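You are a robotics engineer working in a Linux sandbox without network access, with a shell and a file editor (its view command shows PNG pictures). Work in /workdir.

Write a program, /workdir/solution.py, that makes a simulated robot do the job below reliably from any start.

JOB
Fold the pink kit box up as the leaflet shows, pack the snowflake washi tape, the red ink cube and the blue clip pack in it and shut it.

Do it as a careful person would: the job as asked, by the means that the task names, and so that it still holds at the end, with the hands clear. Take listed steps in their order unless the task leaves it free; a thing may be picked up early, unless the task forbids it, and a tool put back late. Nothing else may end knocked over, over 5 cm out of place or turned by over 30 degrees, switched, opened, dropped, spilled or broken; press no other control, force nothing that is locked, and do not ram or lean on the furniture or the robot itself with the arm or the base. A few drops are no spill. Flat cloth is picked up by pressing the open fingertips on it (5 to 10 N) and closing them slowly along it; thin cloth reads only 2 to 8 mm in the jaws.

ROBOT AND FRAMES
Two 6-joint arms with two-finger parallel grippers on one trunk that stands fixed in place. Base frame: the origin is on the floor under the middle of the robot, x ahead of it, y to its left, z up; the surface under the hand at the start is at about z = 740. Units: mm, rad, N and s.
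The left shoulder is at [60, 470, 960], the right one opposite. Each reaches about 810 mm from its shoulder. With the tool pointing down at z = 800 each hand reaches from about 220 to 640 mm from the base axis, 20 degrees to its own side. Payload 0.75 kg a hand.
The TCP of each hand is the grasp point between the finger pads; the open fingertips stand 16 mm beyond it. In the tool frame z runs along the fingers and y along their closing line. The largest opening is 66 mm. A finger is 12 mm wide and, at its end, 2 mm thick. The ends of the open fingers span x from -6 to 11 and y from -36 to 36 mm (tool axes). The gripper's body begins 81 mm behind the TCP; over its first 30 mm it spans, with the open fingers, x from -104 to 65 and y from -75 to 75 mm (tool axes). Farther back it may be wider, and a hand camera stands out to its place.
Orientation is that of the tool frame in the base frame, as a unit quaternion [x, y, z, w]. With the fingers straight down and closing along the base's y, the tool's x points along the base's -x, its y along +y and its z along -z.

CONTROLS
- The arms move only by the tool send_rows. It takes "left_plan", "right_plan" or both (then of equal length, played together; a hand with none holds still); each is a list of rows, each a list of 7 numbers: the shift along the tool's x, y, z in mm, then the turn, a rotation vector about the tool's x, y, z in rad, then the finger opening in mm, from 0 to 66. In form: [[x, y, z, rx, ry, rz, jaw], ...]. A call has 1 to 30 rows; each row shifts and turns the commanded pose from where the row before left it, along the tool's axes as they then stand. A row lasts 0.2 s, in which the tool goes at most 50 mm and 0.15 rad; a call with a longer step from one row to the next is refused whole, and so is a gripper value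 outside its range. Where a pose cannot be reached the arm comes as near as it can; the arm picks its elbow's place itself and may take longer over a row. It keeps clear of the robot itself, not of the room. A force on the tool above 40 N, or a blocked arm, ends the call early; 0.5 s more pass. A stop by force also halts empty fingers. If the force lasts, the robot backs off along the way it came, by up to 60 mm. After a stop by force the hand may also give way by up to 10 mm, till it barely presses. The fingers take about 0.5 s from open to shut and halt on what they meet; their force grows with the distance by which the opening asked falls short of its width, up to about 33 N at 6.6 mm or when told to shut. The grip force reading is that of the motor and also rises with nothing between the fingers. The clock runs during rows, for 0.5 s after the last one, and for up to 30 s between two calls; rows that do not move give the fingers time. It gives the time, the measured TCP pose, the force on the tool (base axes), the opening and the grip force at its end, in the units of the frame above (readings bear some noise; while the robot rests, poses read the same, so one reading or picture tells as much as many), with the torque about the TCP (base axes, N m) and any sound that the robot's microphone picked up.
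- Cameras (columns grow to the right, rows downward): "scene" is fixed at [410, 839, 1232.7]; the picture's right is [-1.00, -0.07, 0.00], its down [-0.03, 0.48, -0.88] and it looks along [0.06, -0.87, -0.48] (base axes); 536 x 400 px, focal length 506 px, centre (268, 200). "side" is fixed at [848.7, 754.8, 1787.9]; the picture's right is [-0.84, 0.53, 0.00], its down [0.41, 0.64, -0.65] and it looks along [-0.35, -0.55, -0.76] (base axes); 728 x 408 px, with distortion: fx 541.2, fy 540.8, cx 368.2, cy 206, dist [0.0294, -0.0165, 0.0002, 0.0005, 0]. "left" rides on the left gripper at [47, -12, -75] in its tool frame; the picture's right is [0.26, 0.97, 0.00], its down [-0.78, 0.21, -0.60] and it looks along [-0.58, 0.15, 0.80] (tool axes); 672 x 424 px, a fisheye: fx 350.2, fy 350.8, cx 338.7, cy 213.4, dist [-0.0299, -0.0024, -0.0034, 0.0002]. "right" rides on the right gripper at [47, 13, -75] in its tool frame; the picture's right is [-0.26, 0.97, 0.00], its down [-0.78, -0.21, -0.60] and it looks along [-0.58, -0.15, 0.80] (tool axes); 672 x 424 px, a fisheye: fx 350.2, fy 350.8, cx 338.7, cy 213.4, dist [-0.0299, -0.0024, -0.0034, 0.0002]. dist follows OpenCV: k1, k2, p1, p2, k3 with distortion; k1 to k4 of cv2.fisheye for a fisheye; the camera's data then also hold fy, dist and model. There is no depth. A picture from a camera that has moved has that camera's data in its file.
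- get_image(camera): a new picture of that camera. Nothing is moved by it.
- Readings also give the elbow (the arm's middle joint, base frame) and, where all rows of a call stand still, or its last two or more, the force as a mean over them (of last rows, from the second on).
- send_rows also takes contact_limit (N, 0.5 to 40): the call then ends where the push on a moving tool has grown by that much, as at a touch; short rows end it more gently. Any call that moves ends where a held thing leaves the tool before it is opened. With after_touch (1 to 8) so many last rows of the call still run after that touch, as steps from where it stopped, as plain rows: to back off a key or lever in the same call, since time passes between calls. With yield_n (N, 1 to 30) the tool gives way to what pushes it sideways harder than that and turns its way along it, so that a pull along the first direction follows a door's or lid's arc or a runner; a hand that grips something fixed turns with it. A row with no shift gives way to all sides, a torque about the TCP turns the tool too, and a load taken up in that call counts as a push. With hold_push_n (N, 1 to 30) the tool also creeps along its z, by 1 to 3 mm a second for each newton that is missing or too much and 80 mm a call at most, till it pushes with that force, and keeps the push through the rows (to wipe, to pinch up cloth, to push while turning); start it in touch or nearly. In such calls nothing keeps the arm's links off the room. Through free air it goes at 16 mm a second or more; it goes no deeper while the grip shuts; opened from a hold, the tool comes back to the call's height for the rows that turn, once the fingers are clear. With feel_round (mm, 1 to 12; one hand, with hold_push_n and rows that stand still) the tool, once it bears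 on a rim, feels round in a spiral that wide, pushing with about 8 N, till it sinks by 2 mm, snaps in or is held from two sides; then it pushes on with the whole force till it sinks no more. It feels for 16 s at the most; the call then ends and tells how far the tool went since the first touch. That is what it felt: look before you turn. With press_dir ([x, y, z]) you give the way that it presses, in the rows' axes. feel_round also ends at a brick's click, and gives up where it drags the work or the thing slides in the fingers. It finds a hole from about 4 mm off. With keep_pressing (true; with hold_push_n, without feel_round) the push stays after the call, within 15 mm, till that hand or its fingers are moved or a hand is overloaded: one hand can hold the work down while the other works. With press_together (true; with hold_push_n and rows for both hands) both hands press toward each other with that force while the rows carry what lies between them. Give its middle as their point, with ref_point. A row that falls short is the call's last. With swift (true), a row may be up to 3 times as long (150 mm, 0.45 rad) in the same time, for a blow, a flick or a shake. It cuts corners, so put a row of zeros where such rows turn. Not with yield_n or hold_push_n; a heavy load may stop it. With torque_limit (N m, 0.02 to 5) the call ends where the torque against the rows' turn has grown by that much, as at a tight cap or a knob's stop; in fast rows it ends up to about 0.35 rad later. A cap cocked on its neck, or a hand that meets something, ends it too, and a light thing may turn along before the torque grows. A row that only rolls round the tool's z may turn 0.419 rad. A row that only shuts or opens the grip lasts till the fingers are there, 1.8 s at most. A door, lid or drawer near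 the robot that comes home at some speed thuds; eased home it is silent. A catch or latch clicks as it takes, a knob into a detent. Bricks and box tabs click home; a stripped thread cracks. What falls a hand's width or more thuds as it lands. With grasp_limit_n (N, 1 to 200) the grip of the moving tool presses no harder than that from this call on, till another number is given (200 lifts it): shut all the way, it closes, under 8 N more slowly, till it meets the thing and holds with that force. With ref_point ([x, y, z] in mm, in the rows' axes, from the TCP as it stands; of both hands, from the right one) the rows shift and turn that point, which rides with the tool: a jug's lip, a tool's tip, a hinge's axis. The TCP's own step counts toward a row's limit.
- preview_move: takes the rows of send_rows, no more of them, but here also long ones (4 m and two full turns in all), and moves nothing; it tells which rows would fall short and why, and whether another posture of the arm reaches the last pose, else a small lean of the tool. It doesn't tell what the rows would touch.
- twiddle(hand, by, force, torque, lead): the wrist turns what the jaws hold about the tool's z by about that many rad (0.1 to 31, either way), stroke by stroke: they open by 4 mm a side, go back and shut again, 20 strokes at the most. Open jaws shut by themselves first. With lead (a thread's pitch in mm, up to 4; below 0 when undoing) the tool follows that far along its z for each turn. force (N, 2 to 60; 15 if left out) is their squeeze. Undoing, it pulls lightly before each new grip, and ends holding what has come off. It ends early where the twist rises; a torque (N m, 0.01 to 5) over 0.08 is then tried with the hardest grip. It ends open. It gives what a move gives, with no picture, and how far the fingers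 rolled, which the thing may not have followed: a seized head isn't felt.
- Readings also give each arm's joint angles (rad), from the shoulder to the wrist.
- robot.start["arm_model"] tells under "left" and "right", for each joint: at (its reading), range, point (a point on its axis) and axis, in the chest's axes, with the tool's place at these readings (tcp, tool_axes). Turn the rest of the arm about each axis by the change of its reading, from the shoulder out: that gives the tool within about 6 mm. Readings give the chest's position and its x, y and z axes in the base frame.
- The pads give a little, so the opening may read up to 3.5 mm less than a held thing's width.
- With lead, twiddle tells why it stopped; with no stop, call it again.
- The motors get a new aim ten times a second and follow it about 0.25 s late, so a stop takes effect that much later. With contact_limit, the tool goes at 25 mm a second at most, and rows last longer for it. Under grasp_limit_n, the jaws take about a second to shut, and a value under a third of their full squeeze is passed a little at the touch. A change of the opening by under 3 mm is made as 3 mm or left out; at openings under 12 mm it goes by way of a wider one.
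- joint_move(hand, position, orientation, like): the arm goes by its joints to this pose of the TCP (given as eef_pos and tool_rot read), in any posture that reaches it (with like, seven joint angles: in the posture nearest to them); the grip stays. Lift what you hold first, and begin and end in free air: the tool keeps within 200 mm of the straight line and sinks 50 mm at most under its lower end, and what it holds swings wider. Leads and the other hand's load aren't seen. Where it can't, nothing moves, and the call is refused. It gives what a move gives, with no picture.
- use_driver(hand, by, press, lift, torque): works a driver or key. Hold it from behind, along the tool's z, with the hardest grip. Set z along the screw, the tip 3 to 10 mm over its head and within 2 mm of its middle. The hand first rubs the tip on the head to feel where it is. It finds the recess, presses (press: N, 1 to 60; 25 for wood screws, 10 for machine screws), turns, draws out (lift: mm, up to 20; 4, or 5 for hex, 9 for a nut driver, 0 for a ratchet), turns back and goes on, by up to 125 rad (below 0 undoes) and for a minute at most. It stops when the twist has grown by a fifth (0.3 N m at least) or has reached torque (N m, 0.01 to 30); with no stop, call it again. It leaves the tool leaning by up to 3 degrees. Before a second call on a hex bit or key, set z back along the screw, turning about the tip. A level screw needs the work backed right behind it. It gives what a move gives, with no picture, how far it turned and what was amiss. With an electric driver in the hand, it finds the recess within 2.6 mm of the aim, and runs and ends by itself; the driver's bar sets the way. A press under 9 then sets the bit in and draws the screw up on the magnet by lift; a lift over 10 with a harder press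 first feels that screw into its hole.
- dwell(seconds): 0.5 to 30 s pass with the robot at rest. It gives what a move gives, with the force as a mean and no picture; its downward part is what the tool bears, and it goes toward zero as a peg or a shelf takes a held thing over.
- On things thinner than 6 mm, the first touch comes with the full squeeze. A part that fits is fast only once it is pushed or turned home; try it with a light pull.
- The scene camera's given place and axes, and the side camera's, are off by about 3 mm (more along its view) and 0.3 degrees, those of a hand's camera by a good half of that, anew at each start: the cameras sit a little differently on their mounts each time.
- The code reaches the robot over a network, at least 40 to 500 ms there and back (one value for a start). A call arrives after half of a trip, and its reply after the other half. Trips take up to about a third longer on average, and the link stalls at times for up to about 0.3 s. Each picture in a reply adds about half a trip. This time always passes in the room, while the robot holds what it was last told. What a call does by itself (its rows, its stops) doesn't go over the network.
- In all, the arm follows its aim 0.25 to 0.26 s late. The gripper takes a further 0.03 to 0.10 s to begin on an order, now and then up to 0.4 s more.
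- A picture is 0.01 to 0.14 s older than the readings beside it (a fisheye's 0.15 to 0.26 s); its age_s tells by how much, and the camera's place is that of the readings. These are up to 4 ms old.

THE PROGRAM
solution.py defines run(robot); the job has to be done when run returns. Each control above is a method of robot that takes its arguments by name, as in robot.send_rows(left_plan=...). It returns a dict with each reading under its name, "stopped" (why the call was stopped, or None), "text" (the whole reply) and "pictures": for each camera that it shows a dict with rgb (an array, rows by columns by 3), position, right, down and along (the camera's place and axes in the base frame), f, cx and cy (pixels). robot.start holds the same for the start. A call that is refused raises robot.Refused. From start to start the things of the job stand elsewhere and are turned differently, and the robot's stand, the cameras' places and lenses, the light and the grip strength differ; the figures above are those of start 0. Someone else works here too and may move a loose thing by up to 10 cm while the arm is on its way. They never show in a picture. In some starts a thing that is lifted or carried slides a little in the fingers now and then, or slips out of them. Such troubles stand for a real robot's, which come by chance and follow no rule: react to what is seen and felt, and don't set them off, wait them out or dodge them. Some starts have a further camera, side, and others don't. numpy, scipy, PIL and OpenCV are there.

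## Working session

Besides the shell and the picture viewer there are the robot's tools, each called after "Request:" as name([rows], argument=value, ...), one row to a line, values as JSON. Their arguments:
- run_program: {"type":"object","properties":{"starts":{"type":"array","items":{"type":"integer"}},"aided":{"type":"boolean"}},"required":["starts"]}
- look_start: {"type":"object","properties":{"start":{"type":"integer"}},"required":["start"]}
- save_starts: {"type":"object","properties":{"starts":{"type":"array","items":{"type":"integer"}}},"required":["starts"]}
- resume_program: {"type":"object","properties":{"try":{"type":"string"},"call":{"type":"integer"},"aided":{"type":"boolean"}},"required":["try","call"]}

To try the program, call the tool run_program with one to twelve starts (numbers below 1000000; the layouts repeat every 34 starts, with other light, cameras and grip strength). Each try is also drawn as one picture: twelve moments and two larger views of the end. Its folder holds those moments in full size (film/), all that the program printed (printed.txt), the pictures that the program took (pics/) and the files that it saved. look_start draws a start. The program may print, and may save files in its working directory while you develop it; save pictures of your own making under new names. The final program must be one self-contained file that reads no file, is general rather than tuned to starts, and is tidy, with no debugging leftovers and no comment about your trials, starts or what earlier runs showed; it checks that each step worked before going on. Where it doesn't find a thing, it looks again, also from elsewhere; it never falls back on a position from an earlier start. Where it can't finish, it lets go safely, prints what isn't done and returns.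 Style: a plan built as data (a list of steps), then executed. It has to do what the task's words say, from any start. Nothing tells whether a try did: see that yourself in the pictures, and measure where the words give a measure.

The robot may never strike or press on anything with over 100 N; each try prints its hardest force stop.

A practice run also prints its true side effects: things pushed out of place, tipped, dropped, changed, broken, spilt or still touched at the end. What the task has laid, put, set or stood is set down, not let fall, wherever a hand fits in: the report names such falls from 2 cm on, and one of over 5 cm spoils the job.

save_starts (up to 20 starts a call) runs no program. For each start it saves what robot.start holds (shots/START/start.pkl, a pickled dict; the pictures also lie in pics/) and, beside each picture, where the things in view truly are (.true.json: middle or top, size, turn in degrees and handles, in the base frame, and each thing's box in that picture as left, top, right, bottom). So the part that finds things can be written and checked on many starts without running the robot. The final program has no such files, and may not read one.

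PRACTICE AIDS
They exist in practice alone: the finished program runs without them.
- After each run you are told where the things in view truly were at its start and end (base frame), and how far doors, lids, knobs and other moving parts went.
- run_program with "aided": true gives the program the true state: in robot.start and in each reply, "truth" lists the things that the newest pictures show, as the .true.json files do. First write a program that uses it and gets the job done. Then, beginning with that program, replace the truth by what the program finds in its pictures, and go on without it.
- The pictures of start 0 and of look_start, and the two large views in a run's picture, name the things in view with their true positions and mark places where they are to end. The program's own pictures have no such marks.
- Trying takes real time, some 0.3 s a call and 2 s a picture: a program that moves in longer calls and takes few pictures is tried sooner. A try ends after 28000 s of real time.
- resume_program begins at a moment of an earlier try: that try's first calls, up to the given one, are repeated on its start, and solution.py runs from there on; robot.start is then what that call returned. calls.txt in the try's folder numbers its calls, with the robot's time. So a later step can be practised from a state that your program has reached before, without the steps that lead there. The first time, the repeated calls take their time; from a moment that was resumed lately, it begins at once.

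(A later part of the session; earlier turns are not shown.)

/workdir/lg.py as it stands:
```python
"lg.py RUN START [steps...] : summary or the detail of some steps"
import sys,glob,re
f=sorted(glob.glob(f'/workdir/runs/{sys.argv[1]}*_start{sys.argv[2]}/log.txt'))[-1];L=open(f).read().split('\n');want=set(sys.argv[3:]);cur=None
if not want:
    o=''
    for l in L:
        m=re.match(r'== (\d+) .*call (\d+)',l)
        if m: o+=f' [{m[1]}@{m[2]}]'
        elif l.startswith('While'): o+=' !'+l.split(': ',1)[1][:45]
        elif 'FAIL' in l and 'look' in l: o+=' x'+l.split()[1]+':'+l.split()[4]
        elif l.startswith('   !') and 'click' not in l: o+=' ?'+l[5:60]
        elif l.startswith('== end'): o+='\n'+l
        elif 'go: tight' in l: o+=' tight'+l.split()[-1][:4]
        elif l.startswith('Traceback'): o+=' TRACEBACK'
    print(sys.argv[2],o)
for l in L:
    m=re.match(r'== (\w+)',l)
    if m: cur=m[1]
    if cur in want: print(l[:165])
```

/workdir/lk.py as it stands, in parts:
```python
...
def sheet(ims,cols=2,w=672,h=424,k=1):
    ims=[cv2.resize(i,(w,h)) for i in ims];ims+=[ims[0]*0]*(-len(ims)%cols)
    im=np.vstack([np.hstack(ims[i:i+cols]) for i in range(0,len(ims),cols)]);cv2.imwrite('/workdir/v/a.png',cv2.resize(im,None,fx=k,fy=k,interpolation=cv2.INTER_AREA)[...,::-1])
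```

View /workdir/v/a.png

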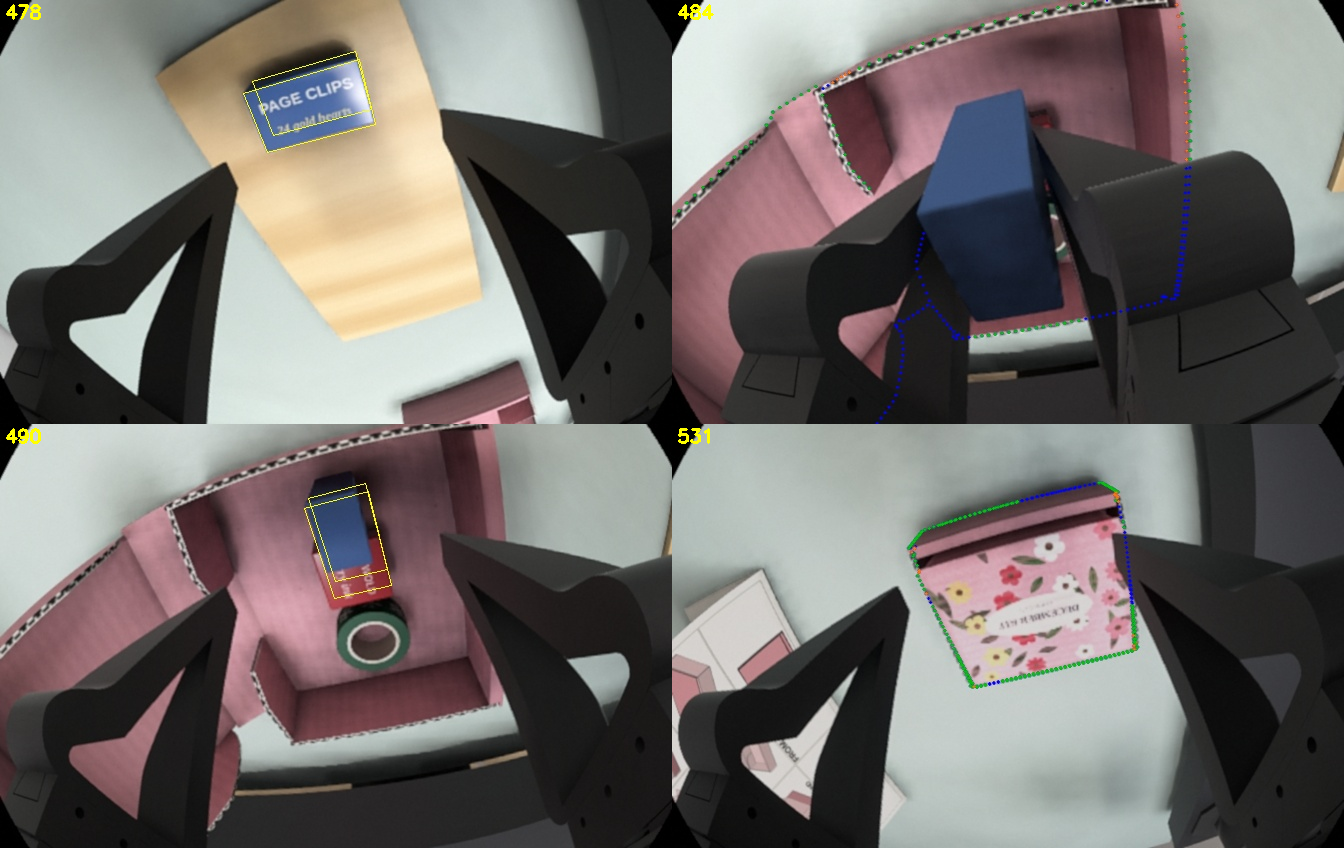

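```bash
cd /workdir; python lg.py 050 33 1 | cut -c1-150; python lg.py 050 9 1 25 26| cut -c1-150 | head -50; python lg.py 050 5 16 17 18 20 | cut -c1-150 | grep -v "plan\|press_dow"
```

```text
== 1 slide the board aside: call 21 t 43 real 39
   spot 24 scene board ok 0.70/0.59 [ 0.   2.  -0.2] [474, -14, 744]
   spot 26 right board ok 0.74/0.65 [-2.   0.  -1.1] [474, -14, 744]
   spot 26 right washi tape ok 0.39/0.75 [-2. -1.  8.] [507, 57, 757]
   spot 26 right ink cube ok 0.71/0.83 [ -2.   -1.  -89.2] [481, -18, 757]
   spot 26 right clip pack ok 0.84/0.97 [-3.  -1.  -1.6] [434, -81, 757]
   spot 28 right board ok 0.71/0.63 [-2.   0.  -1.1] [474, -14, 744]
   spot 28 right washi tape ok 0.38/0.72 [-2. -1.  8.] [507, 57, 757]
   spot 28 right ink cube ok 0.70/0.82 [-2.   0.   1.8] [481, -18, 757]
   spot 28 right clip pack ok 0.85/0.97 [-3.  -1.  -1.6] [434, -81, 757]
33 drag:1132 r 430,293,-99  |@606,106,8 e 5,3,-1 F 2,2,6 o0.0
   spot 36 right board ok 0.56/0.56 [-3.  -2.  -0.7] [475, -292, 744]
   spot 36 right washi tape ok 0.35/0.70 [-2. -2. -2.] [495, -212, 757]
   spot 36 right ink cube FAIL 0.05/0.51 [ 479.  -336.     2.8] [483, -288, 757]
   spot 36 right clip pack ok 0.83/0.97 [-3.  -2.  -1.4] [446, -360, 757]
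   ! 39 stops so far: 1, the hardest at 42 N | stopped in row 6 (right hand): the force on the tool passed its limit at 42 N (the readings are from af
While trying to slide the board aside: the move was stopped: stopped in row 6 (right hand): the force on the tool passed its limit at 42 N (the readin
   re-anchor [-0.9  8.5 -3.7  0.  -0.8 -0. ]
   re-anchor [-2.  15.4  6.9  2.  -1.2 -7. ]
   look 47 scene ok 305/322 s0 [-2.6 -2.1  0.1] 
   look 47 side ok 313/331 s0 [-2.8 -2.1  0.1] 
   look 49 left ok 216/214 s0 [-2.6 -1.8 -0. ] 
   spot 52 right board ok 0.73/0.62 [-4.  -2.  -0.7] [476, -292, 744]
   spot 52 right washi tape ok 0.33/0.77 [-3. -1. -2.] [496, -212, 757]
   spot 52 right ink cube ok 0.80/0.93 [-3.  -1.   0.9] [489, -293, 757]
   spot 52 right clip pack ok 0.86/0.99 [-3.  -2.  -1.4] [447, -360, 757]
   spot 55 right board ok 0.73/0.62 [-4.  -2.  -0.7] [476, -292, 744]
   spot 55 right washi tape ok 0.35/0.78 [-4. -1. -2.] [496, -212, 757]
   spot 55 right ink cube ok 0.80/0.94 [-3.  -1.   0.9] [489, -293, 757]
   spot 55 right clip pack ok 0.86/0.99 [-4.  -2.  -1.4] [447, -360, 757]
59 drag:1132 r 430,293,-99  |@627,114,9 e 3,2,-0 F 3,2,10 o0.0
   spot 62 right board ok 0.54/0.49 [ 9.  41.8  0.2] [477, -330, 744]
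   spot 62 right washi tape ok 0.35/0.73 [-3.  -1.2 -3. ] [496, -249, 757]
   spot 62 right ink cube FAIL 0.10/0.67 [ 486.  -330.2    3. ] [490, -330, 757]
   spot 62 right clip pack ok 0.46/0.55 [ 1.  10.8  8. ] [450, -398, 757]
66 drag:1132 r 430,293,-99  |@622,116,7 e 2,4,-1 F 1,4,8 o0.0
   spot 69 right board ok 0.66/0.48 [  65.  -123.3 -146.9] [479, -380, 744]
   spot 69 right washi tape ok 0.38/0.88 [-1.  -0.3 -3. ] [498, -298, 757]
   spot 69 right ink cube ok 0.83/0.99 [-1.  -2.3 -0.1] [492, -379, 757]
   spot 69 right clip pack FAIL 0.14/0.42 [ 451.  -428.3    2.9] [452, -448, 757]
69 -> done 430,293,-99 
== 1 slide the board aside: call 21 t 35 real 33
   spot 24 scene board ok 0.66/0.35 [  1.    8.  180.6] [357, -80, 744]
   spot 26 right board ok 0.73/0.60 [ -1.   -4.  179.6] [357, -80, 744]
   spot 26 right washi tape ok 0.37/0.86 [   0.   -3. -156.] [306, -140, 757]
   spot 26 right ink cube ok 0.67/0.92 [ 1.  -3.  89.9] [351, -75, 757]
   spot 26 right clip pack ok 0.78/0.91 [  1.   -3.  180.6] [414, -27, 757]
   spot 28 right board ok 0.71/0.58 [ -1.   -4.  179.6] [357, -80, 744]
   spot 28 right washi tape ok 0.36/0.87 [   0.   -3. -156.] [306, -140, 757]
   spot 28 right ink cube ok 0.61/0.90 [ 1.  -3.  89.9] [351, -75, 757]
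   spot 28 right clip pack ok 0.78/0.90 [  1.   -3.  178.3] [414, -27, 757]
32 drag:1132 r 387,214,-103  |@561,126,1 e 4,-5,-8 F -1,1,-2 o0.0
   spot 35 right board ok 0.68/0.41 [  60.  -375.7   65.2] [366, -156, 744]
   spot 35 right washi tape FAIL 0.24/0.47 [ 306.  -384.7    0. ] [311, -208, 757]
   spot 35 right ink cube FAIL 0.00/0.07 [ 352.  -319.7    0.9] [359, -141, 757]
   spot 35 right clip pack ok 0.76/0.65 [  4.    0.3 181.3] [425, -99, 757]
35 -> done 387,214,-103 
== 25 push the box out of the board's way: call 576 t 1313 real 1416
579 push_box_:1689 r 337,141,2  |@3,4,23 e 0,-2,-1 F -2,-4,1 o65.7
   look 582 right ok 202/225 s1 [ 2.3  0.5 -0.8] flap=60/85
582 -> done 337,142,2 
== 26 slide the board back: call 582 t 1324 real 1426
   spot 585 right board ok 0.62/0.43 [  22.  -307.7  131.5] [422, -244, 744]
589 press_dow:1062 r 337,142,2  |@77,-693,-13 e -13,3,-11 F 0,0,1 o0.0
590 press_dow:1062 r 337,142,2  |@79,-694,-23 e -12,2,-10 F -1,0,1 o0.0
591 press_dow:1062 r 337,142,2  |@77,-693,-34 e -13,3,-11 F -3,1,2 o0.0
While trying to slide the board back: the fingertips did not land where they should
   look 596 scene ok 275/284 s1 [3.  2.3 0.5] flap=60/85
   look 596 side ok 136/223 s0 [2.2 1.8 0.2] flap=60/85
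   look 598 left ok 221/263 s3 [ 3.7 -1.8 -0.5] flap=60/85
   spot 601 right board ok 0.78/0.35 [  52.  -381.7  237.5] [422, -244, 744]
606 press_dow:1062 r 337,142,2  |@97,-765,-24 e -17,4,-17 F -3,0,2 o0.0
607 press_dow:1062 r 337,142,2  |@101,-767,-38 e -13,2,-15 F -3,1,1 o0.0
608 press_dow:1062 r 337,142,2  |@101,-767,-52 e -13,2,-14 F -3,2,1 o0.0
While trying to slide the board back: the fingertips did not land where they should
   look 613 scene ok 276/286 s0 [2.9 2.5 0.5] flap=60/85
   look 613 side FAIL 130/223 s0 [2.9 2.5 0.5] flap=60/85
   look 615 left ok 219/256 s2 [ 3.7 -1.  -0.4] flap=60/85
   spot 618 right board ok 0.69/0.39 [  24.  -417.7  221.3] [422, -244, 744]
623 press_dow:1062 r 337,142,2  |@70,-801,-19 e -12,4,-14 F -0,1,0 o0.0
624 press_dow:1062 r 337,142,2  |@71,-802,-32 e -11,3,-13 F -2,1,1 o0.0
625 press_dow:1062 r 337,142,2  |@71,-802,-46 e -11,4,-14 F -2,-0,2 o0.0
While trying to slide the board back: the fingertips did not land where they should
   look 630 scene ok 277/285 s1 [1.8 3.6 0.8] flap=60/85
   look 630 side FAIL 129/224 s0 [1.8 3.6 0.8] flap=60/85
   look 632 left ok 213/254 s2 [ 3.7 -0.8 -0.2] flap=60/85
   spot 635 right board ok 0.74/0.36 [  48.  -491.7   86.6] [422, -244, 744]
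640 press_dow:1062 r 337,142,2  |@89,-873,-28 e -13,8,-18 F -2,1,2 o0.0
641 press_dow:1062 r 337,142,2  |@93,-876,-44 e -9,4,-16 F -2,1,2 o0.0
642 press_dow:1062 r 337,142,2  |@91,-874,-59 e -11,6,-16 F -3,2,2 o0.0
While trying to slide the board back: the fingertips did not land where they should
== 16 raise the back wall: call 378 t 884 real 987
   look 381 left ok 266/282 s2 [1.5 3.5 0.8] wt=89/80 iw=90/99
   look 385 left ok 217/231 s0 [1.4 3.6 0.8] wt=89/80 iw=90/99
389 find_edge:1312 l 348,9,2 lid=2 |@-1,255,9 e -1,-1,-0 F -3,2,2 o40.0
391 fold_up:1379 l 348,9,2 rbe=89 bw=88 lbe=89 flap=3 |@-4,8,205 e -4,0,2 F -4,5,-1 o40.0
393 fold_up:1381 l 348,9,2 rbe=86 bw=49 lbe=86 flap=2 |@-0,166,168 e -0,-1,0 F 3,-3,-1 o40.0
394 fold_up:1383 l 348,9,2 bw=45 |@-0,265,263 e -0,0,1 F 2,-1,0 o40.0
   look 395 left ok 109/155 s0 [1.1 3.9 0.7] wt=89/80 iw=90/99 bw=50/45
397 -> done 348,9,2 
== 17 fold the back wall up: call 397 t 936 real 1043
   look 400 left FAIL 11/67 s0 [1.1 3.9 0.7] wt=89/80 iw=90/99 bw=50/45 lid=0/6
   look 402 left FAIL 170/289 s1 [1.1 3.9 0.7] wt=89/80 iw=90/99 bw=50/45 lid=0/6
While trying to fold the back wall up: the box is not where it was
   look 411 scene ok 124/136 s3 [-4.   5.8  0. ] wt=89/80 iw=90/99 bw=50/45 lid=0/6
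   look 411 side ok 277/321 s2 [-0.8  4.2  0.5] wt=89/80 iw=90/99 bw=50/45 lid=0/6
   look 413 left ok 177/290 s1 [1.8 3.1 0.7] wt=89/80 iw=91/99 lid=0/6
   look 415 left FAIL 12/69 s0 [1.8 3.1 0.7] wt=89/80 iw=91/99 lid=0/6
   look 417 left ok 183/293 s1 [2.5 2.5 0.8] wt=89/80 iw=91/99 lid=0/6
   look 423 left FAIL 11/61 s0 [2.5 2.5 0.8] bw=49/43 lid=0/6
425 swing_lid:1514 l 348,9,2 wt=90 rbe=89 iw=90 bw=85 lbe=89 lid=9 |@-8,85,66 e -8,-2,-0 F -1,3,2 o55.9
426 swing_lid:1514 l 348,9,2 bw=91 lid=44 |@-4,57,55 e -4,4,-2 F -1,6,3 o55.9
427 swing_lid:1514 l 348,9,2 lid=59 |@-6,48,55 e -6,2,-1 F 1,2,-1 o55.9
429 leave_lid:1523 l 349,9,2 rbe=86 lbe=86 lid=31 |@-2,202,118 e -2,-1,-3 F 2,-0,-2 o55.9
   look 433 right ok 148/159 s1 [2.7 2.7 0.9] 
433 -> done 349,9,2 fw=89 bw=48
== 18 fold the left lid wing: call 433 t 1033 real 1124
437 carry_tra:1210 r 348,10,2  |@-1,-62,30 e -1,1,-1 F 0,-1,3 o8.6
438 carry_tra:1212 r 334,55,1  |@-15,-15,30 e -2,-3,-2 F -3,-5,0 o8.6
   look 441 right ok 185/199 s1 [2.3 3.4 0.6] 
   look 444 left FAIL 68/119 s0 [2.3 3.4 0.6] 
   look 446 left ok 148/212 s2 [2.  2.6 0.7] 
   look 452 left FAIL 49/103 s0 [2.  3.6 0.7] 
454 turn_roun:1401 l 334,55,1 fw=91 bw=46 llw=0 |@-108,120,125 e -4,3,-3 F -1,1,2 o1.8
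456 turn_roun:1403 l 333,56,2 bw=44 ls=89 llw=145 lid=29 flap=-12 |@-44,105,130 e -1,0,-2 F 2,-1,-0 o2.6
458 turn_roun:1406 l 334,57,1 fw=90 llw=92 lid=32 flap=-0 |@-71,87,134 e -1,1,-2 F 3,-4,-0 o1.8
   look 462 left ok 186/267 s2 [2.9 3.  1.4] llw=92/85
   look 465 right ok 128/178 s1 [3.  3.2 1.2] llw=92/85
465 -> done 334,57,1 llw=85
== 20 fold the lid flap: call 489 t 1181 real 1272
   look 492 left ok 122/154 s0 [2.8 1.1 0.6] 
   look 497 left ok 110/144 s0 [2.9 1.1 0.6] 
499 fold_flap:1446 l 334,58,4 fw=91 lfe=91 flap=-1 |@-1,131,170 e -1,1,-1 F 1,0,2 o1.8
500 fold_flap:1448 l 334,58,4 lbe=85 lid=30 flap=100 |@-1,195,102 e -1,0,-2 F -2,3,2 o1.8
502 fold_flap:1452 l 334,58,4 lid=32 flap=57 |@-1,125,162 e -1,1,-2 F -1,3,-1 o39.8
   look 508 right ok 183/186 s7 [3.2 3.1 0.7] lid=25/30
508 -> done 334,58,4 fw=89 rbe=85 bw=31 lfe=90 lid=30
```

```bash
cd /workdir; cat > t28.py <<'E'
from lk import *
sheet([cv2.imread(f'runs/{f}.jpg')[...,::-1] for f in ['050_start9/ov_0026_board','050_start9/ov_0035_board','050_start9/ov_0585_board','050_start33/ov_0036_board','050_start33/ov_0062_board','050_start33/ov_0069_board']],3,560,354)
E
python t28.py; ls runs/050_start9/pics | head -5; grep -h "spot.* board" runs/049*/log.txt runs/050*/log.txt | sed 's/\[/[ /' | awk '{e=sqrt($8*$8+$9*$9); if (e>8||$5!="ok") print}' | cut -c1-80
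```

```text
000_left.json
000_left.png
000_right.json
000_right.png
000_scene.json
   spot 24 scene board FAIL 0.42/0.44 None [ 385, -149, 744]
   spot 36 right board ok 0.70/0.46 [ -11.   23.  179.9] [385, -311, 744]
   spot 43 right board ok 0.60/0.39 [ -29.   61.1 179.8] [385, -355, 744]
   spot 35 right board ok 0.73/0.53 [  -6.  -30.8 179.9] [426, -335, 744]
   spot 24 scene board ok 0.71/0.54 [   0. -14. 180.] [332, -134, 744]
   spot 602 right board ok 0.79/0.48 [   9.   41.4 179.1] [331, -334, 744]
   spot 24 scene board ok 0.69/0.39 [  -2.  12. 180.] [364, -102, 744]
   spot 24 scene board ok 0.64/0.51 [  -4.  -18.  179.7] [370, -150, 744]
   spot 537 right board ok 0.82/0.43 [  15.   37.8 180.1] [373, -329, 744]
   spot 26 right board ok 0.78/0.61 [  9.   2.  -0.2] [425, -138, 744]
   spot 28 right board ok 0.77/0.60 [  9.   2.  -0.2] [425, -138, 744]
   spot 35 right board ok 0.69/0.49 [  9.   1.1 -0.2] [427, -331, 744]
   spot 531 right board ok 0.89/0.52 [  9.   3.1 -0.2] [427, -331, 744]
   spot 538 right board ok 0.92/0.59 [  9.   4.  -0.2] [425, -138, 744]
   spot 24 scene board ok 0.70/0.39 [ -6.  12.   0.5] [374, -80, 744]
   spot 578 right board ok 0.93/0.56 [ -9.  -1.3 -0.5] [377, -270, 744]
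   spot 62 right board ok 0.54/0.49 [  9.  41.8  0.2] [477, -330, 744]
   spot 69 right board ok 0.66/0.48 [   65.  -123.3 -146.9] [479, -380, 744]
   spot 35 right board ok 0.63/0.39 [  1.  29.8 -1.2] [341, -317, 744]
   spot 534 right board ok 0.71/0.38 [  4.  41.5 -1.1] [340, -350, 744]
   spot 24 scene board ok 0.61/0.47 [ -7.   5.   0.5] [297, -213, 744]
   spot 24 scene board ok 0.55/0.42 [   5.  -10.    0.1] [347, -242, 744]
   spot 24 scene board ok 0.74/0.43 [   0.  -10.  179.7] [404, -126, 744]
   spot 35 right board ok 0.70/0.45 [ -18.   22.9 180.2] [396, -317, 744]
   spot 24 scene board ok 0.66/0.35 [   1.    8.  180.6] [357, -80, 744]
   spot 35 right board ok 0.68/0.41 [   60.  -375.7   65.2] [366, -156, 744]
   spot 585 right board ok 0.62/0.43 [   22.  -307.7  131.5] [422, -244, 744]
   spot 601 right board ok 0.78/0.35 [   52.  -381.7  237.5] [422, -244, 744]
   spot 618 right board ok 0.69/0.39 [   24.  -417.7  221.3] [422, -244, 744]
   spot 635 right board ok 0.74/0.36 [   48.  -491.7   86.6] [422, -244, 744]
```

View /workdir/v/a.png

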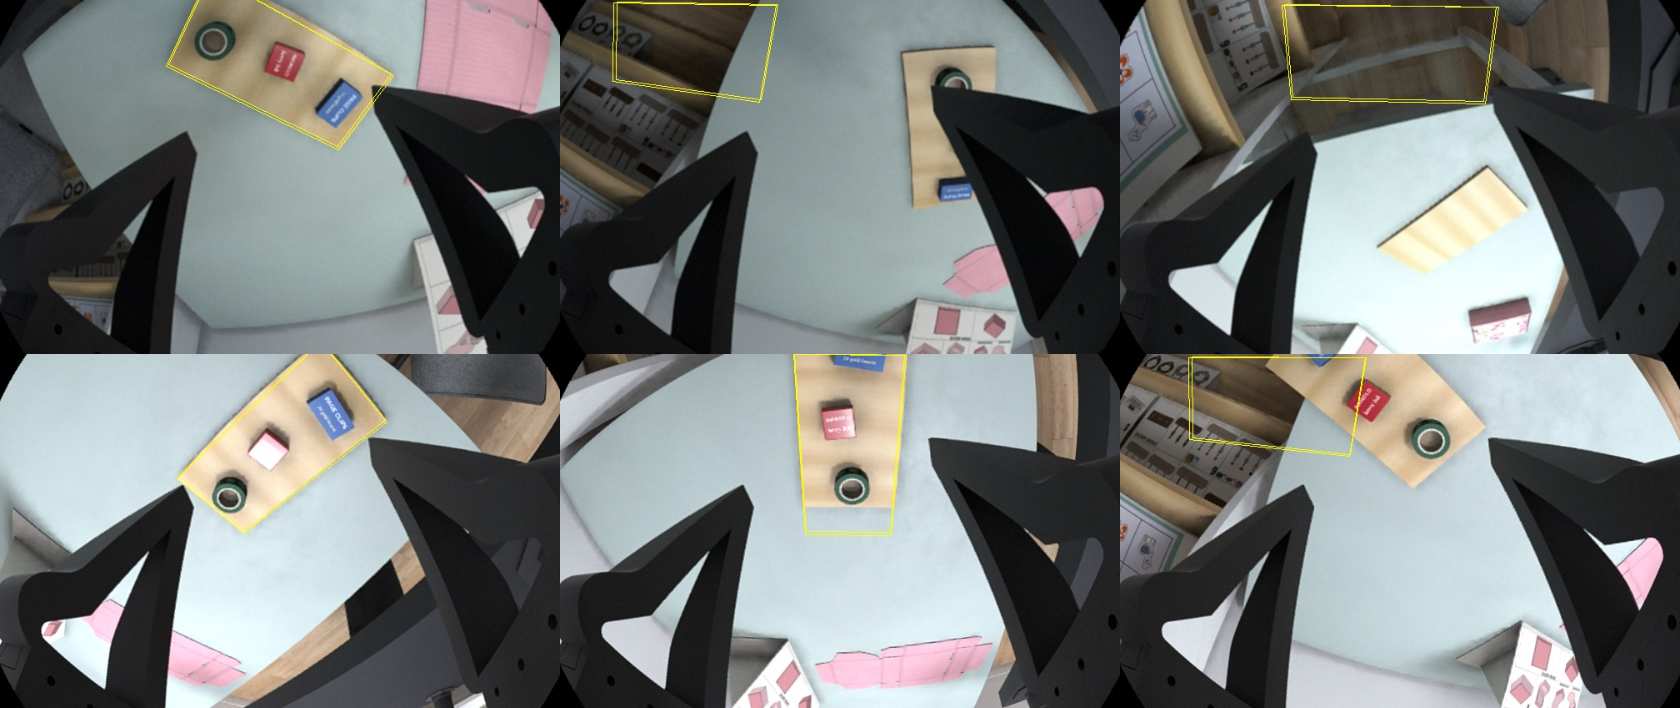

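```bash
cd /workdir; ls; wc -l src/*
```

```text
build.sh
cam.py
dev.py
dry.py
e1.py
e2.py
ed.py
exp1.py
exp2.py
exp3.py
exp4.py
exp5.py
exp6.py
harness.py
kin.py
lay.py
lg.py
lk.py
model.py
off.py
old_skills.py
ov.py
pics
poses.json
ref.npy
runs
see.py
sheet.py
shots
solution.py
src
src_049
src_050
src_ok046
src_ok047
start0
t1.py
t10.py
t11.py
t12.py
t13.py
t14.py
t15.py
t16.py
t17.py
t18.py
t19.py
t2.py
t20.py
t21.py
t22.py
t23.py
t24.py
t25.py
t26.py
t27.py
t28.py
t3.py
t4.py
t5.py
t6.py
t7.py
t8.py
t9.py
v
x0.py
x1.py
x2.py
x3.py
x4.py
x5.py
xlib.py
   101 src/a_kin.py
   138 src/b_box.py
   288 src/c_see.py
   208 src/d_move.py
    98 src/e_room.py
   731 src/f_skills.py
   237 src/g_pack.py
    89 src/h_plan.py
  1890 total
```

```bash
cd /workdir; cat src/a_kin.py src/b_box.py
```

```text
"""Folds the pink kit box as its leaflet shows, packs the three goods and shuts the lid."""

import re
from dataclasses import dataclass, field, replace
from typing import Callable

import cv2
import numpy as np
from scipy.spatial.transform import Rotation

UP = np.array([0.0, 0.0, 1.0])
TABLE = 740.0


def unit(v):
    v = np.asarray(v, float)
    return v / (np.linalg.norm(v, axis=-1, keepdims=True) + 1e-12)


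def turn(v):
    return Rotation.from_rotvec(v).as_matrix()


def rotvec(R):
    return Rotation.from_matrix(R).as_rotvec()


def ry(a):
    c, s = np.cos(a), np.sin(a)
    return np.array([[c, 0, s], [0, 1, 0], [-s, 0, c]])


def rz(a):
    c, s = np.cos(a), np.sin(a)
    return np.array([[c, -s, 0], [s, c, 0], [0, 0, 1]])


def wrap(a):
    return (a + np.pi) % (2 * np.pi) - np.pi


def sin(degrees):
    return np.sin(np.radians(degrees))


def cos(degrees):
    return np.cos(np.radians(degrees))


# ---------------------------------------------------------------- The arms' geometry

HANDS = ("left", "right")
UPPER_ARM, UPPER_BEND, FOREARM, HAND = 305.8, 0.1962, 300.0, 199.8
SHOULDER = {"left": np.array([60.0, 470.0, 960.0]), "right": np.array([60.0, -470.0, 960.0])}
MIRROR = {"left": -1.0, "right": 1.0}
JOINT_LOW = np.array([-2.9, -1.7, 0.36, -2.9, 0.2, -3.04])
JOINT_HIGH = np.array([2.9, 1.19, 3.0, 2.9, 2.14, 3.04])
TIPS = np.array([4.5, 0.0, 16.0])
WIDE = 66.0


def forward(hand, q):
    """The place of the point between the fingertips, and the tool's axes."""
    m = MIRROR[hand]
    base = rz(m * q[0])
    elbow = SHOULDER[hand] + base @ ry(q[1] + UPPER_BEND)[:, 2] * UPPER_ARM
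    fore = base @ ry(q[1] + q[2])
    R = fore @ rz(m * q[3]) @ ry(q[4]) @ rz(m * q[5])
    return elbow + fore[:, 2] * FOREARM + R @ (TIPS + UP * HAND), R


def inverse(hand, p, R):
    """The joint angles for a pose of the fingertips; beyond reach the arm is left stretched."""
    m = MIRROR[hand]
    w = p - R @ (TIPS + UP * HAND) - SHOULDER[hand]
    azimuth = np.arctan2(w[1], w[0])
    c = min(1.0, (w @ w - UPPER_ARM ** 2 - FOREARM ** 2) / (2 * UPPER_ARM * FOREARM))
    bend = np.arccos(c)
    lift = np.arctan2(np.hypot(w[0], w[1]), w[2]) - np.arctan2(FOREARM * np.sin(bend), UPPER_ARM + FOREARM * c)
    M = (rz(azimuth) @ ry(lift + bend)).T @ R
    return np.array([m * azimuth, lift - UPPER_BEND, bend + UPPER_BEND, m * np.arctan2(M[1, 2], M[0, 2]),
                     np.arccos(np.clip(M[2, 2], -1, 1)), m * np.arctan2(M[2, 1], -M[2, 0])])


def jacobian(hand, q, point):
    """For each joint's turn, the shift of a point that rides with the tool, and the tool's turn."""
    m = MIRROR[hand]
    base = rz(m * q[0])
    elbow = SHOULDER[hand] + base @ ry(q[1] + UPPER_BEND)[:, 2] * UPPER_ARM
    fore = base @ ry(q[1] + q[2])
    wrist = elbow + fore[:, 2] * FOREARM
    rolled = fore @ rz(m * q[3])
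    axes = np.array([m * UP, base[:, 1], base[:, 1], m * fore[:, 2], rolled[:, 1], m * (rolled @ ry(q[4]))[:, 2]])
    pivots = np.array([SHOULDER[hand]] * 2 + [elbow] + [wrist] * 3)
    return np.vstack([np.cross(axes, point - pivots).T, axes.T])


def tool_axes(pointing, closing):
    z = unit(pointing)
    y = unit(closing - z * (z @ closing))
    return np.column_stack([np.cross(y, z), y, z])
# ---------------------------------------------------------------- The box

CARD = 3.0


def mirrored(points):
    return [(-x, y) for x, y in points]


def symmetric(half):
    return half + mirrored(half)[::-1]


def both_sides(name, parent, hinge, outward, outline):
    own = lambda side, text: text if text in ("base", "lid") else f"{side} {text}"
    return {own("right", name): (own("right", parent), hinge, outward, outline),
            own("left", name): (own("left", parent), mirrored([hinge])[0], mirrored([outward])[0],
                                mirrored(outline)[::-1])}


# The flat blank, x to the box's right and y toward its lid: parent, a point of the crease, the way from the
# crease out over the panel, and the outline, counter-clockwise.
PANELS = {
    "base": (None, (0, 0), (0, 1), symmetric([(77, -67), (77, 67)])),
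    **both_sides("side", "base", (76.5, 0), (1, 0), [(76.5, -64.4), (123.8, -64.4), (123.8, 64.4), (76.5, 64.4)]),
    **both_sides("front ear", "side", (100, -63.2), (0, -1),
                 [(79.7, -123.2), (111.6, -123.2), (122, -101), (122, -63.2), (79.7, -63.2)]),
    **both_sides("back ear", "side", (100, 63.2), (0, 1),
                 [(79.8, 63.2), (122, 63.2), (122, 97.5), (111.2, 118.1), (79.8, 118.1)]),
    "front wall": ("base", (0, -66.5), (0, -1), symmetric([(77, -114.8), (77, -66.5)])),
    "wall top": ("front wall", (0, -113.6), (0, -1), symmetric([(73.8, -121), (73.8, -113.6)])),
    "inner wall": ("wall top", (0, -120.3), (0, -1), symmetric([(71, -164.8), (73.8, -120.3)])),
    "back wall": ("base", (0, 66.5), (0, 1), symmetric([(77, 66.5), (77, 114.9)])),
    "lid": ("back wall", (0, 113.4), (0, 1), symmetric([(73.4, 113.4), (73.4, 237.7)])),
    **both_sides("lid wing", "lid", (72, 175), (1, 0),
                 [(72, 119.7), (85, 123.4), (96, 134.5), (105, 148.5), (111.7, 162), (111.7, 215), (72, 231)]),
    "lid flap": ("lid", (0, 236.2), (0, 1), symmetric([(68, 236.2), (56, 276)])),
}
HINGES = [name for name in PANELS if name != "base"]


def lineage(name):
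    return [] if name == "base" else lineage(PANELS[name][0]) + [name]


def outline_samples(spacing=4.0):
    """Points round each panel's outline: its number, place, outward normal and whether it is a cut edge."""
    rows = []
    for i, (name, (_, hinge, outward, outline)) in enumerate(PANELS.items()):
        creases = [(h, o) for n, (parent, h, o, _) in PANELS.items() if parent == name or (n == name and parent)]
        for a, b in zip(np.array(outline), np.roll(outline, -1, 0)):
            count = max(1, int(np.linalg.norm(b - a) / spacing))
            along = unit(b - a)
            for p in a + (b - a) * (np.arange(count)[:, None] + 0.5) / count:
                cut = all(abs((p - h) @ o) > 1.6 or abs(along @ o) > 0.1 for h, o in creases)
                tab = name == "inner wall" and p[1] < -164 and 22 < abs(p[0]) < 62
                if not tab:
                    rows.append([i, *p, along[1], -along[0], cut])
    rows = np.array(rows, float)
    flat = np.zeros((len(rows), 1))
    return rows[:, 0].astype(int), np.c_[rows[:, 1:3], flat], np.c_[rows[:, 3:5], flat], rows[:, 5] > 0


EDGE_PANEL, EDGE_POINT, EDGE_NORMAL, EDGE_CUT = outline_samples()
MOVED_BY = np.array([[hinge in lineage(name) for hinge in HINGES] for name in PANELS])


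def panel_frames(place, angles):
    """For each panel, the turn and shift that take the flat blank's middle plane to the base frame."""
    frames = {"base": (rz(place[2]), np.array([place[0], place[1], TABLE + CARD / 2]))}
    for name in HINGES:
        parent, hinge, outward, _ = PANELS[name]
        R, t = frames[parent]
        fold = turn(np.array([outward[1], -outward[0], 0.0]) * np.radians(angles[name]))
        h = np.array([*hinge, 0.0])
        frames[name] = (R @ fold, t + R @ (h - fold @ h))
    return frames


def card_hits(frames, eye, rays):
    """How far each ray goes till it meets each panel's face; infinite where it misses."""
    reach = np.full((len(PANELS), len(rays)), np.inf)
    for i, (name, (R, t)) in enumerate(frames.items()):
        o, d = (eye - t) @ R, rays @ R
        far = (np.sign(o[2]) * CARD / 2 - o[2]) / np.where(abs(d[:, 2]) < 1e-9, 1e-9, d[:, 2])
        p = o[:2] + d[:, :2] * far[:, None]
        a = np.array(PANELS[name][3], float)
        e = np.roll(a, -1, 0) - a
        inside = (e[:, 0] * (p[:, 1:] - a[:, 1]) - e[:, 1] * (p[:, :1] - a[:, 0]) >= 0).all(1)
        reach[i] = np.where(inside & (far > 0), far, np.inf)
    return reach


def visible_edges(frames, eye):
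    """The outline points that should show as an edge of pink: their numbers, places and outward normals."""
    R = np.array([f[0] for f in frames.values()])[EDGE_PANEL]
    t = np.array([f[1] for f in frames.values()])[EDGE_PANEL]
    p = np.einsum("nij,nj->ni", R, EDGE_POINT) + t
    out = np.einsum("nij,nj->ni", R, EDGE_NORMAL)
    view = unit(eye - p)
    facing = (R[:, :, 2] * view).sum(1)
    p += R[:, :, 2] * np.sign(facing)[:, None] * CARD / 2
    distance = np.linalg.norm(p - eye, axis=1)
    rim = EDGE_CUT & ((out * view).sum(1) > 0.5)
    across = out - R[:, :, 2] * (np.sign(facing) * rim)[:, None]
    across = unit(across - view * (across * view).sum(1)[:, None])
    seen, within, beyond = (card_hits(frames, eye, unit(p + shift - eye)).min(0) for shift in (-0.5 * out, -2 * across, 3.5 * across))
    keep = (seen > distance - 2.5) & np.where(rim, np.isfinite(within) & (beyond > distance + 4), (abs(facing) > 0.12) & np.isinf(beyond))
    return np.flatnonzero(keep), p[keep], np.cross(R[:, :, 2], out)[keep], across[keep]


# ---------------------------------------------------------------- The goods and their board

@dataclass
class Thing:
    """An upright block or roll, known by its pixels' log ratios of red and of blue to green."""
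    size: tuple
    tint: Callable
    round: bool = False

    def outline(self, place, z):
        angles = np.arange(0, 360, 20)
        corners = np.c_[cos(angles), sin(angles)] if self.round else np.array([(1, 1), (-1, 1), (-1, -1), (1, -1)])
        return np.insert(corners * self.size[:2] / 2, 2, 0, 1) @ rz(place[2]).T + [*place[:2], z]

    def margin(self, place, points):
        """How far points lie within the outline; below 0 outside it."""
        local = (np.asarray(points)[..., :2] - place[:2]) @ rz(place[2])[:2, :2]
        return (np.array(self.size[:2]) / 2 - abs(local)).min(-1)


BOARD = "board"
THINGS = {BOARD: Thing((120, 240, 8), lambda red, blue: (blue < -0.1) & (red > 0.0) & (red < 0.35) & (red - blue > 0.22)),
          "washi tape": Thing((42, 42, 19), lambda red, blue: (red < -0.14) & (red + blue < -0.3), round=True),
          "ink cube": Thing((34, 34, 19), lambda red, blue: red > 0.52),
          "clip pack": Thing((50, 30, 19), lambda red, blue: (blue - red > 0.27) & (blue > 0.14) & (red < 0.0))}
SLOTS = {"washi tape": (-43, 2), "ink cube": (3, 2), "clip pack": (44, 2)}
GOODS = list(SLOTS)
```

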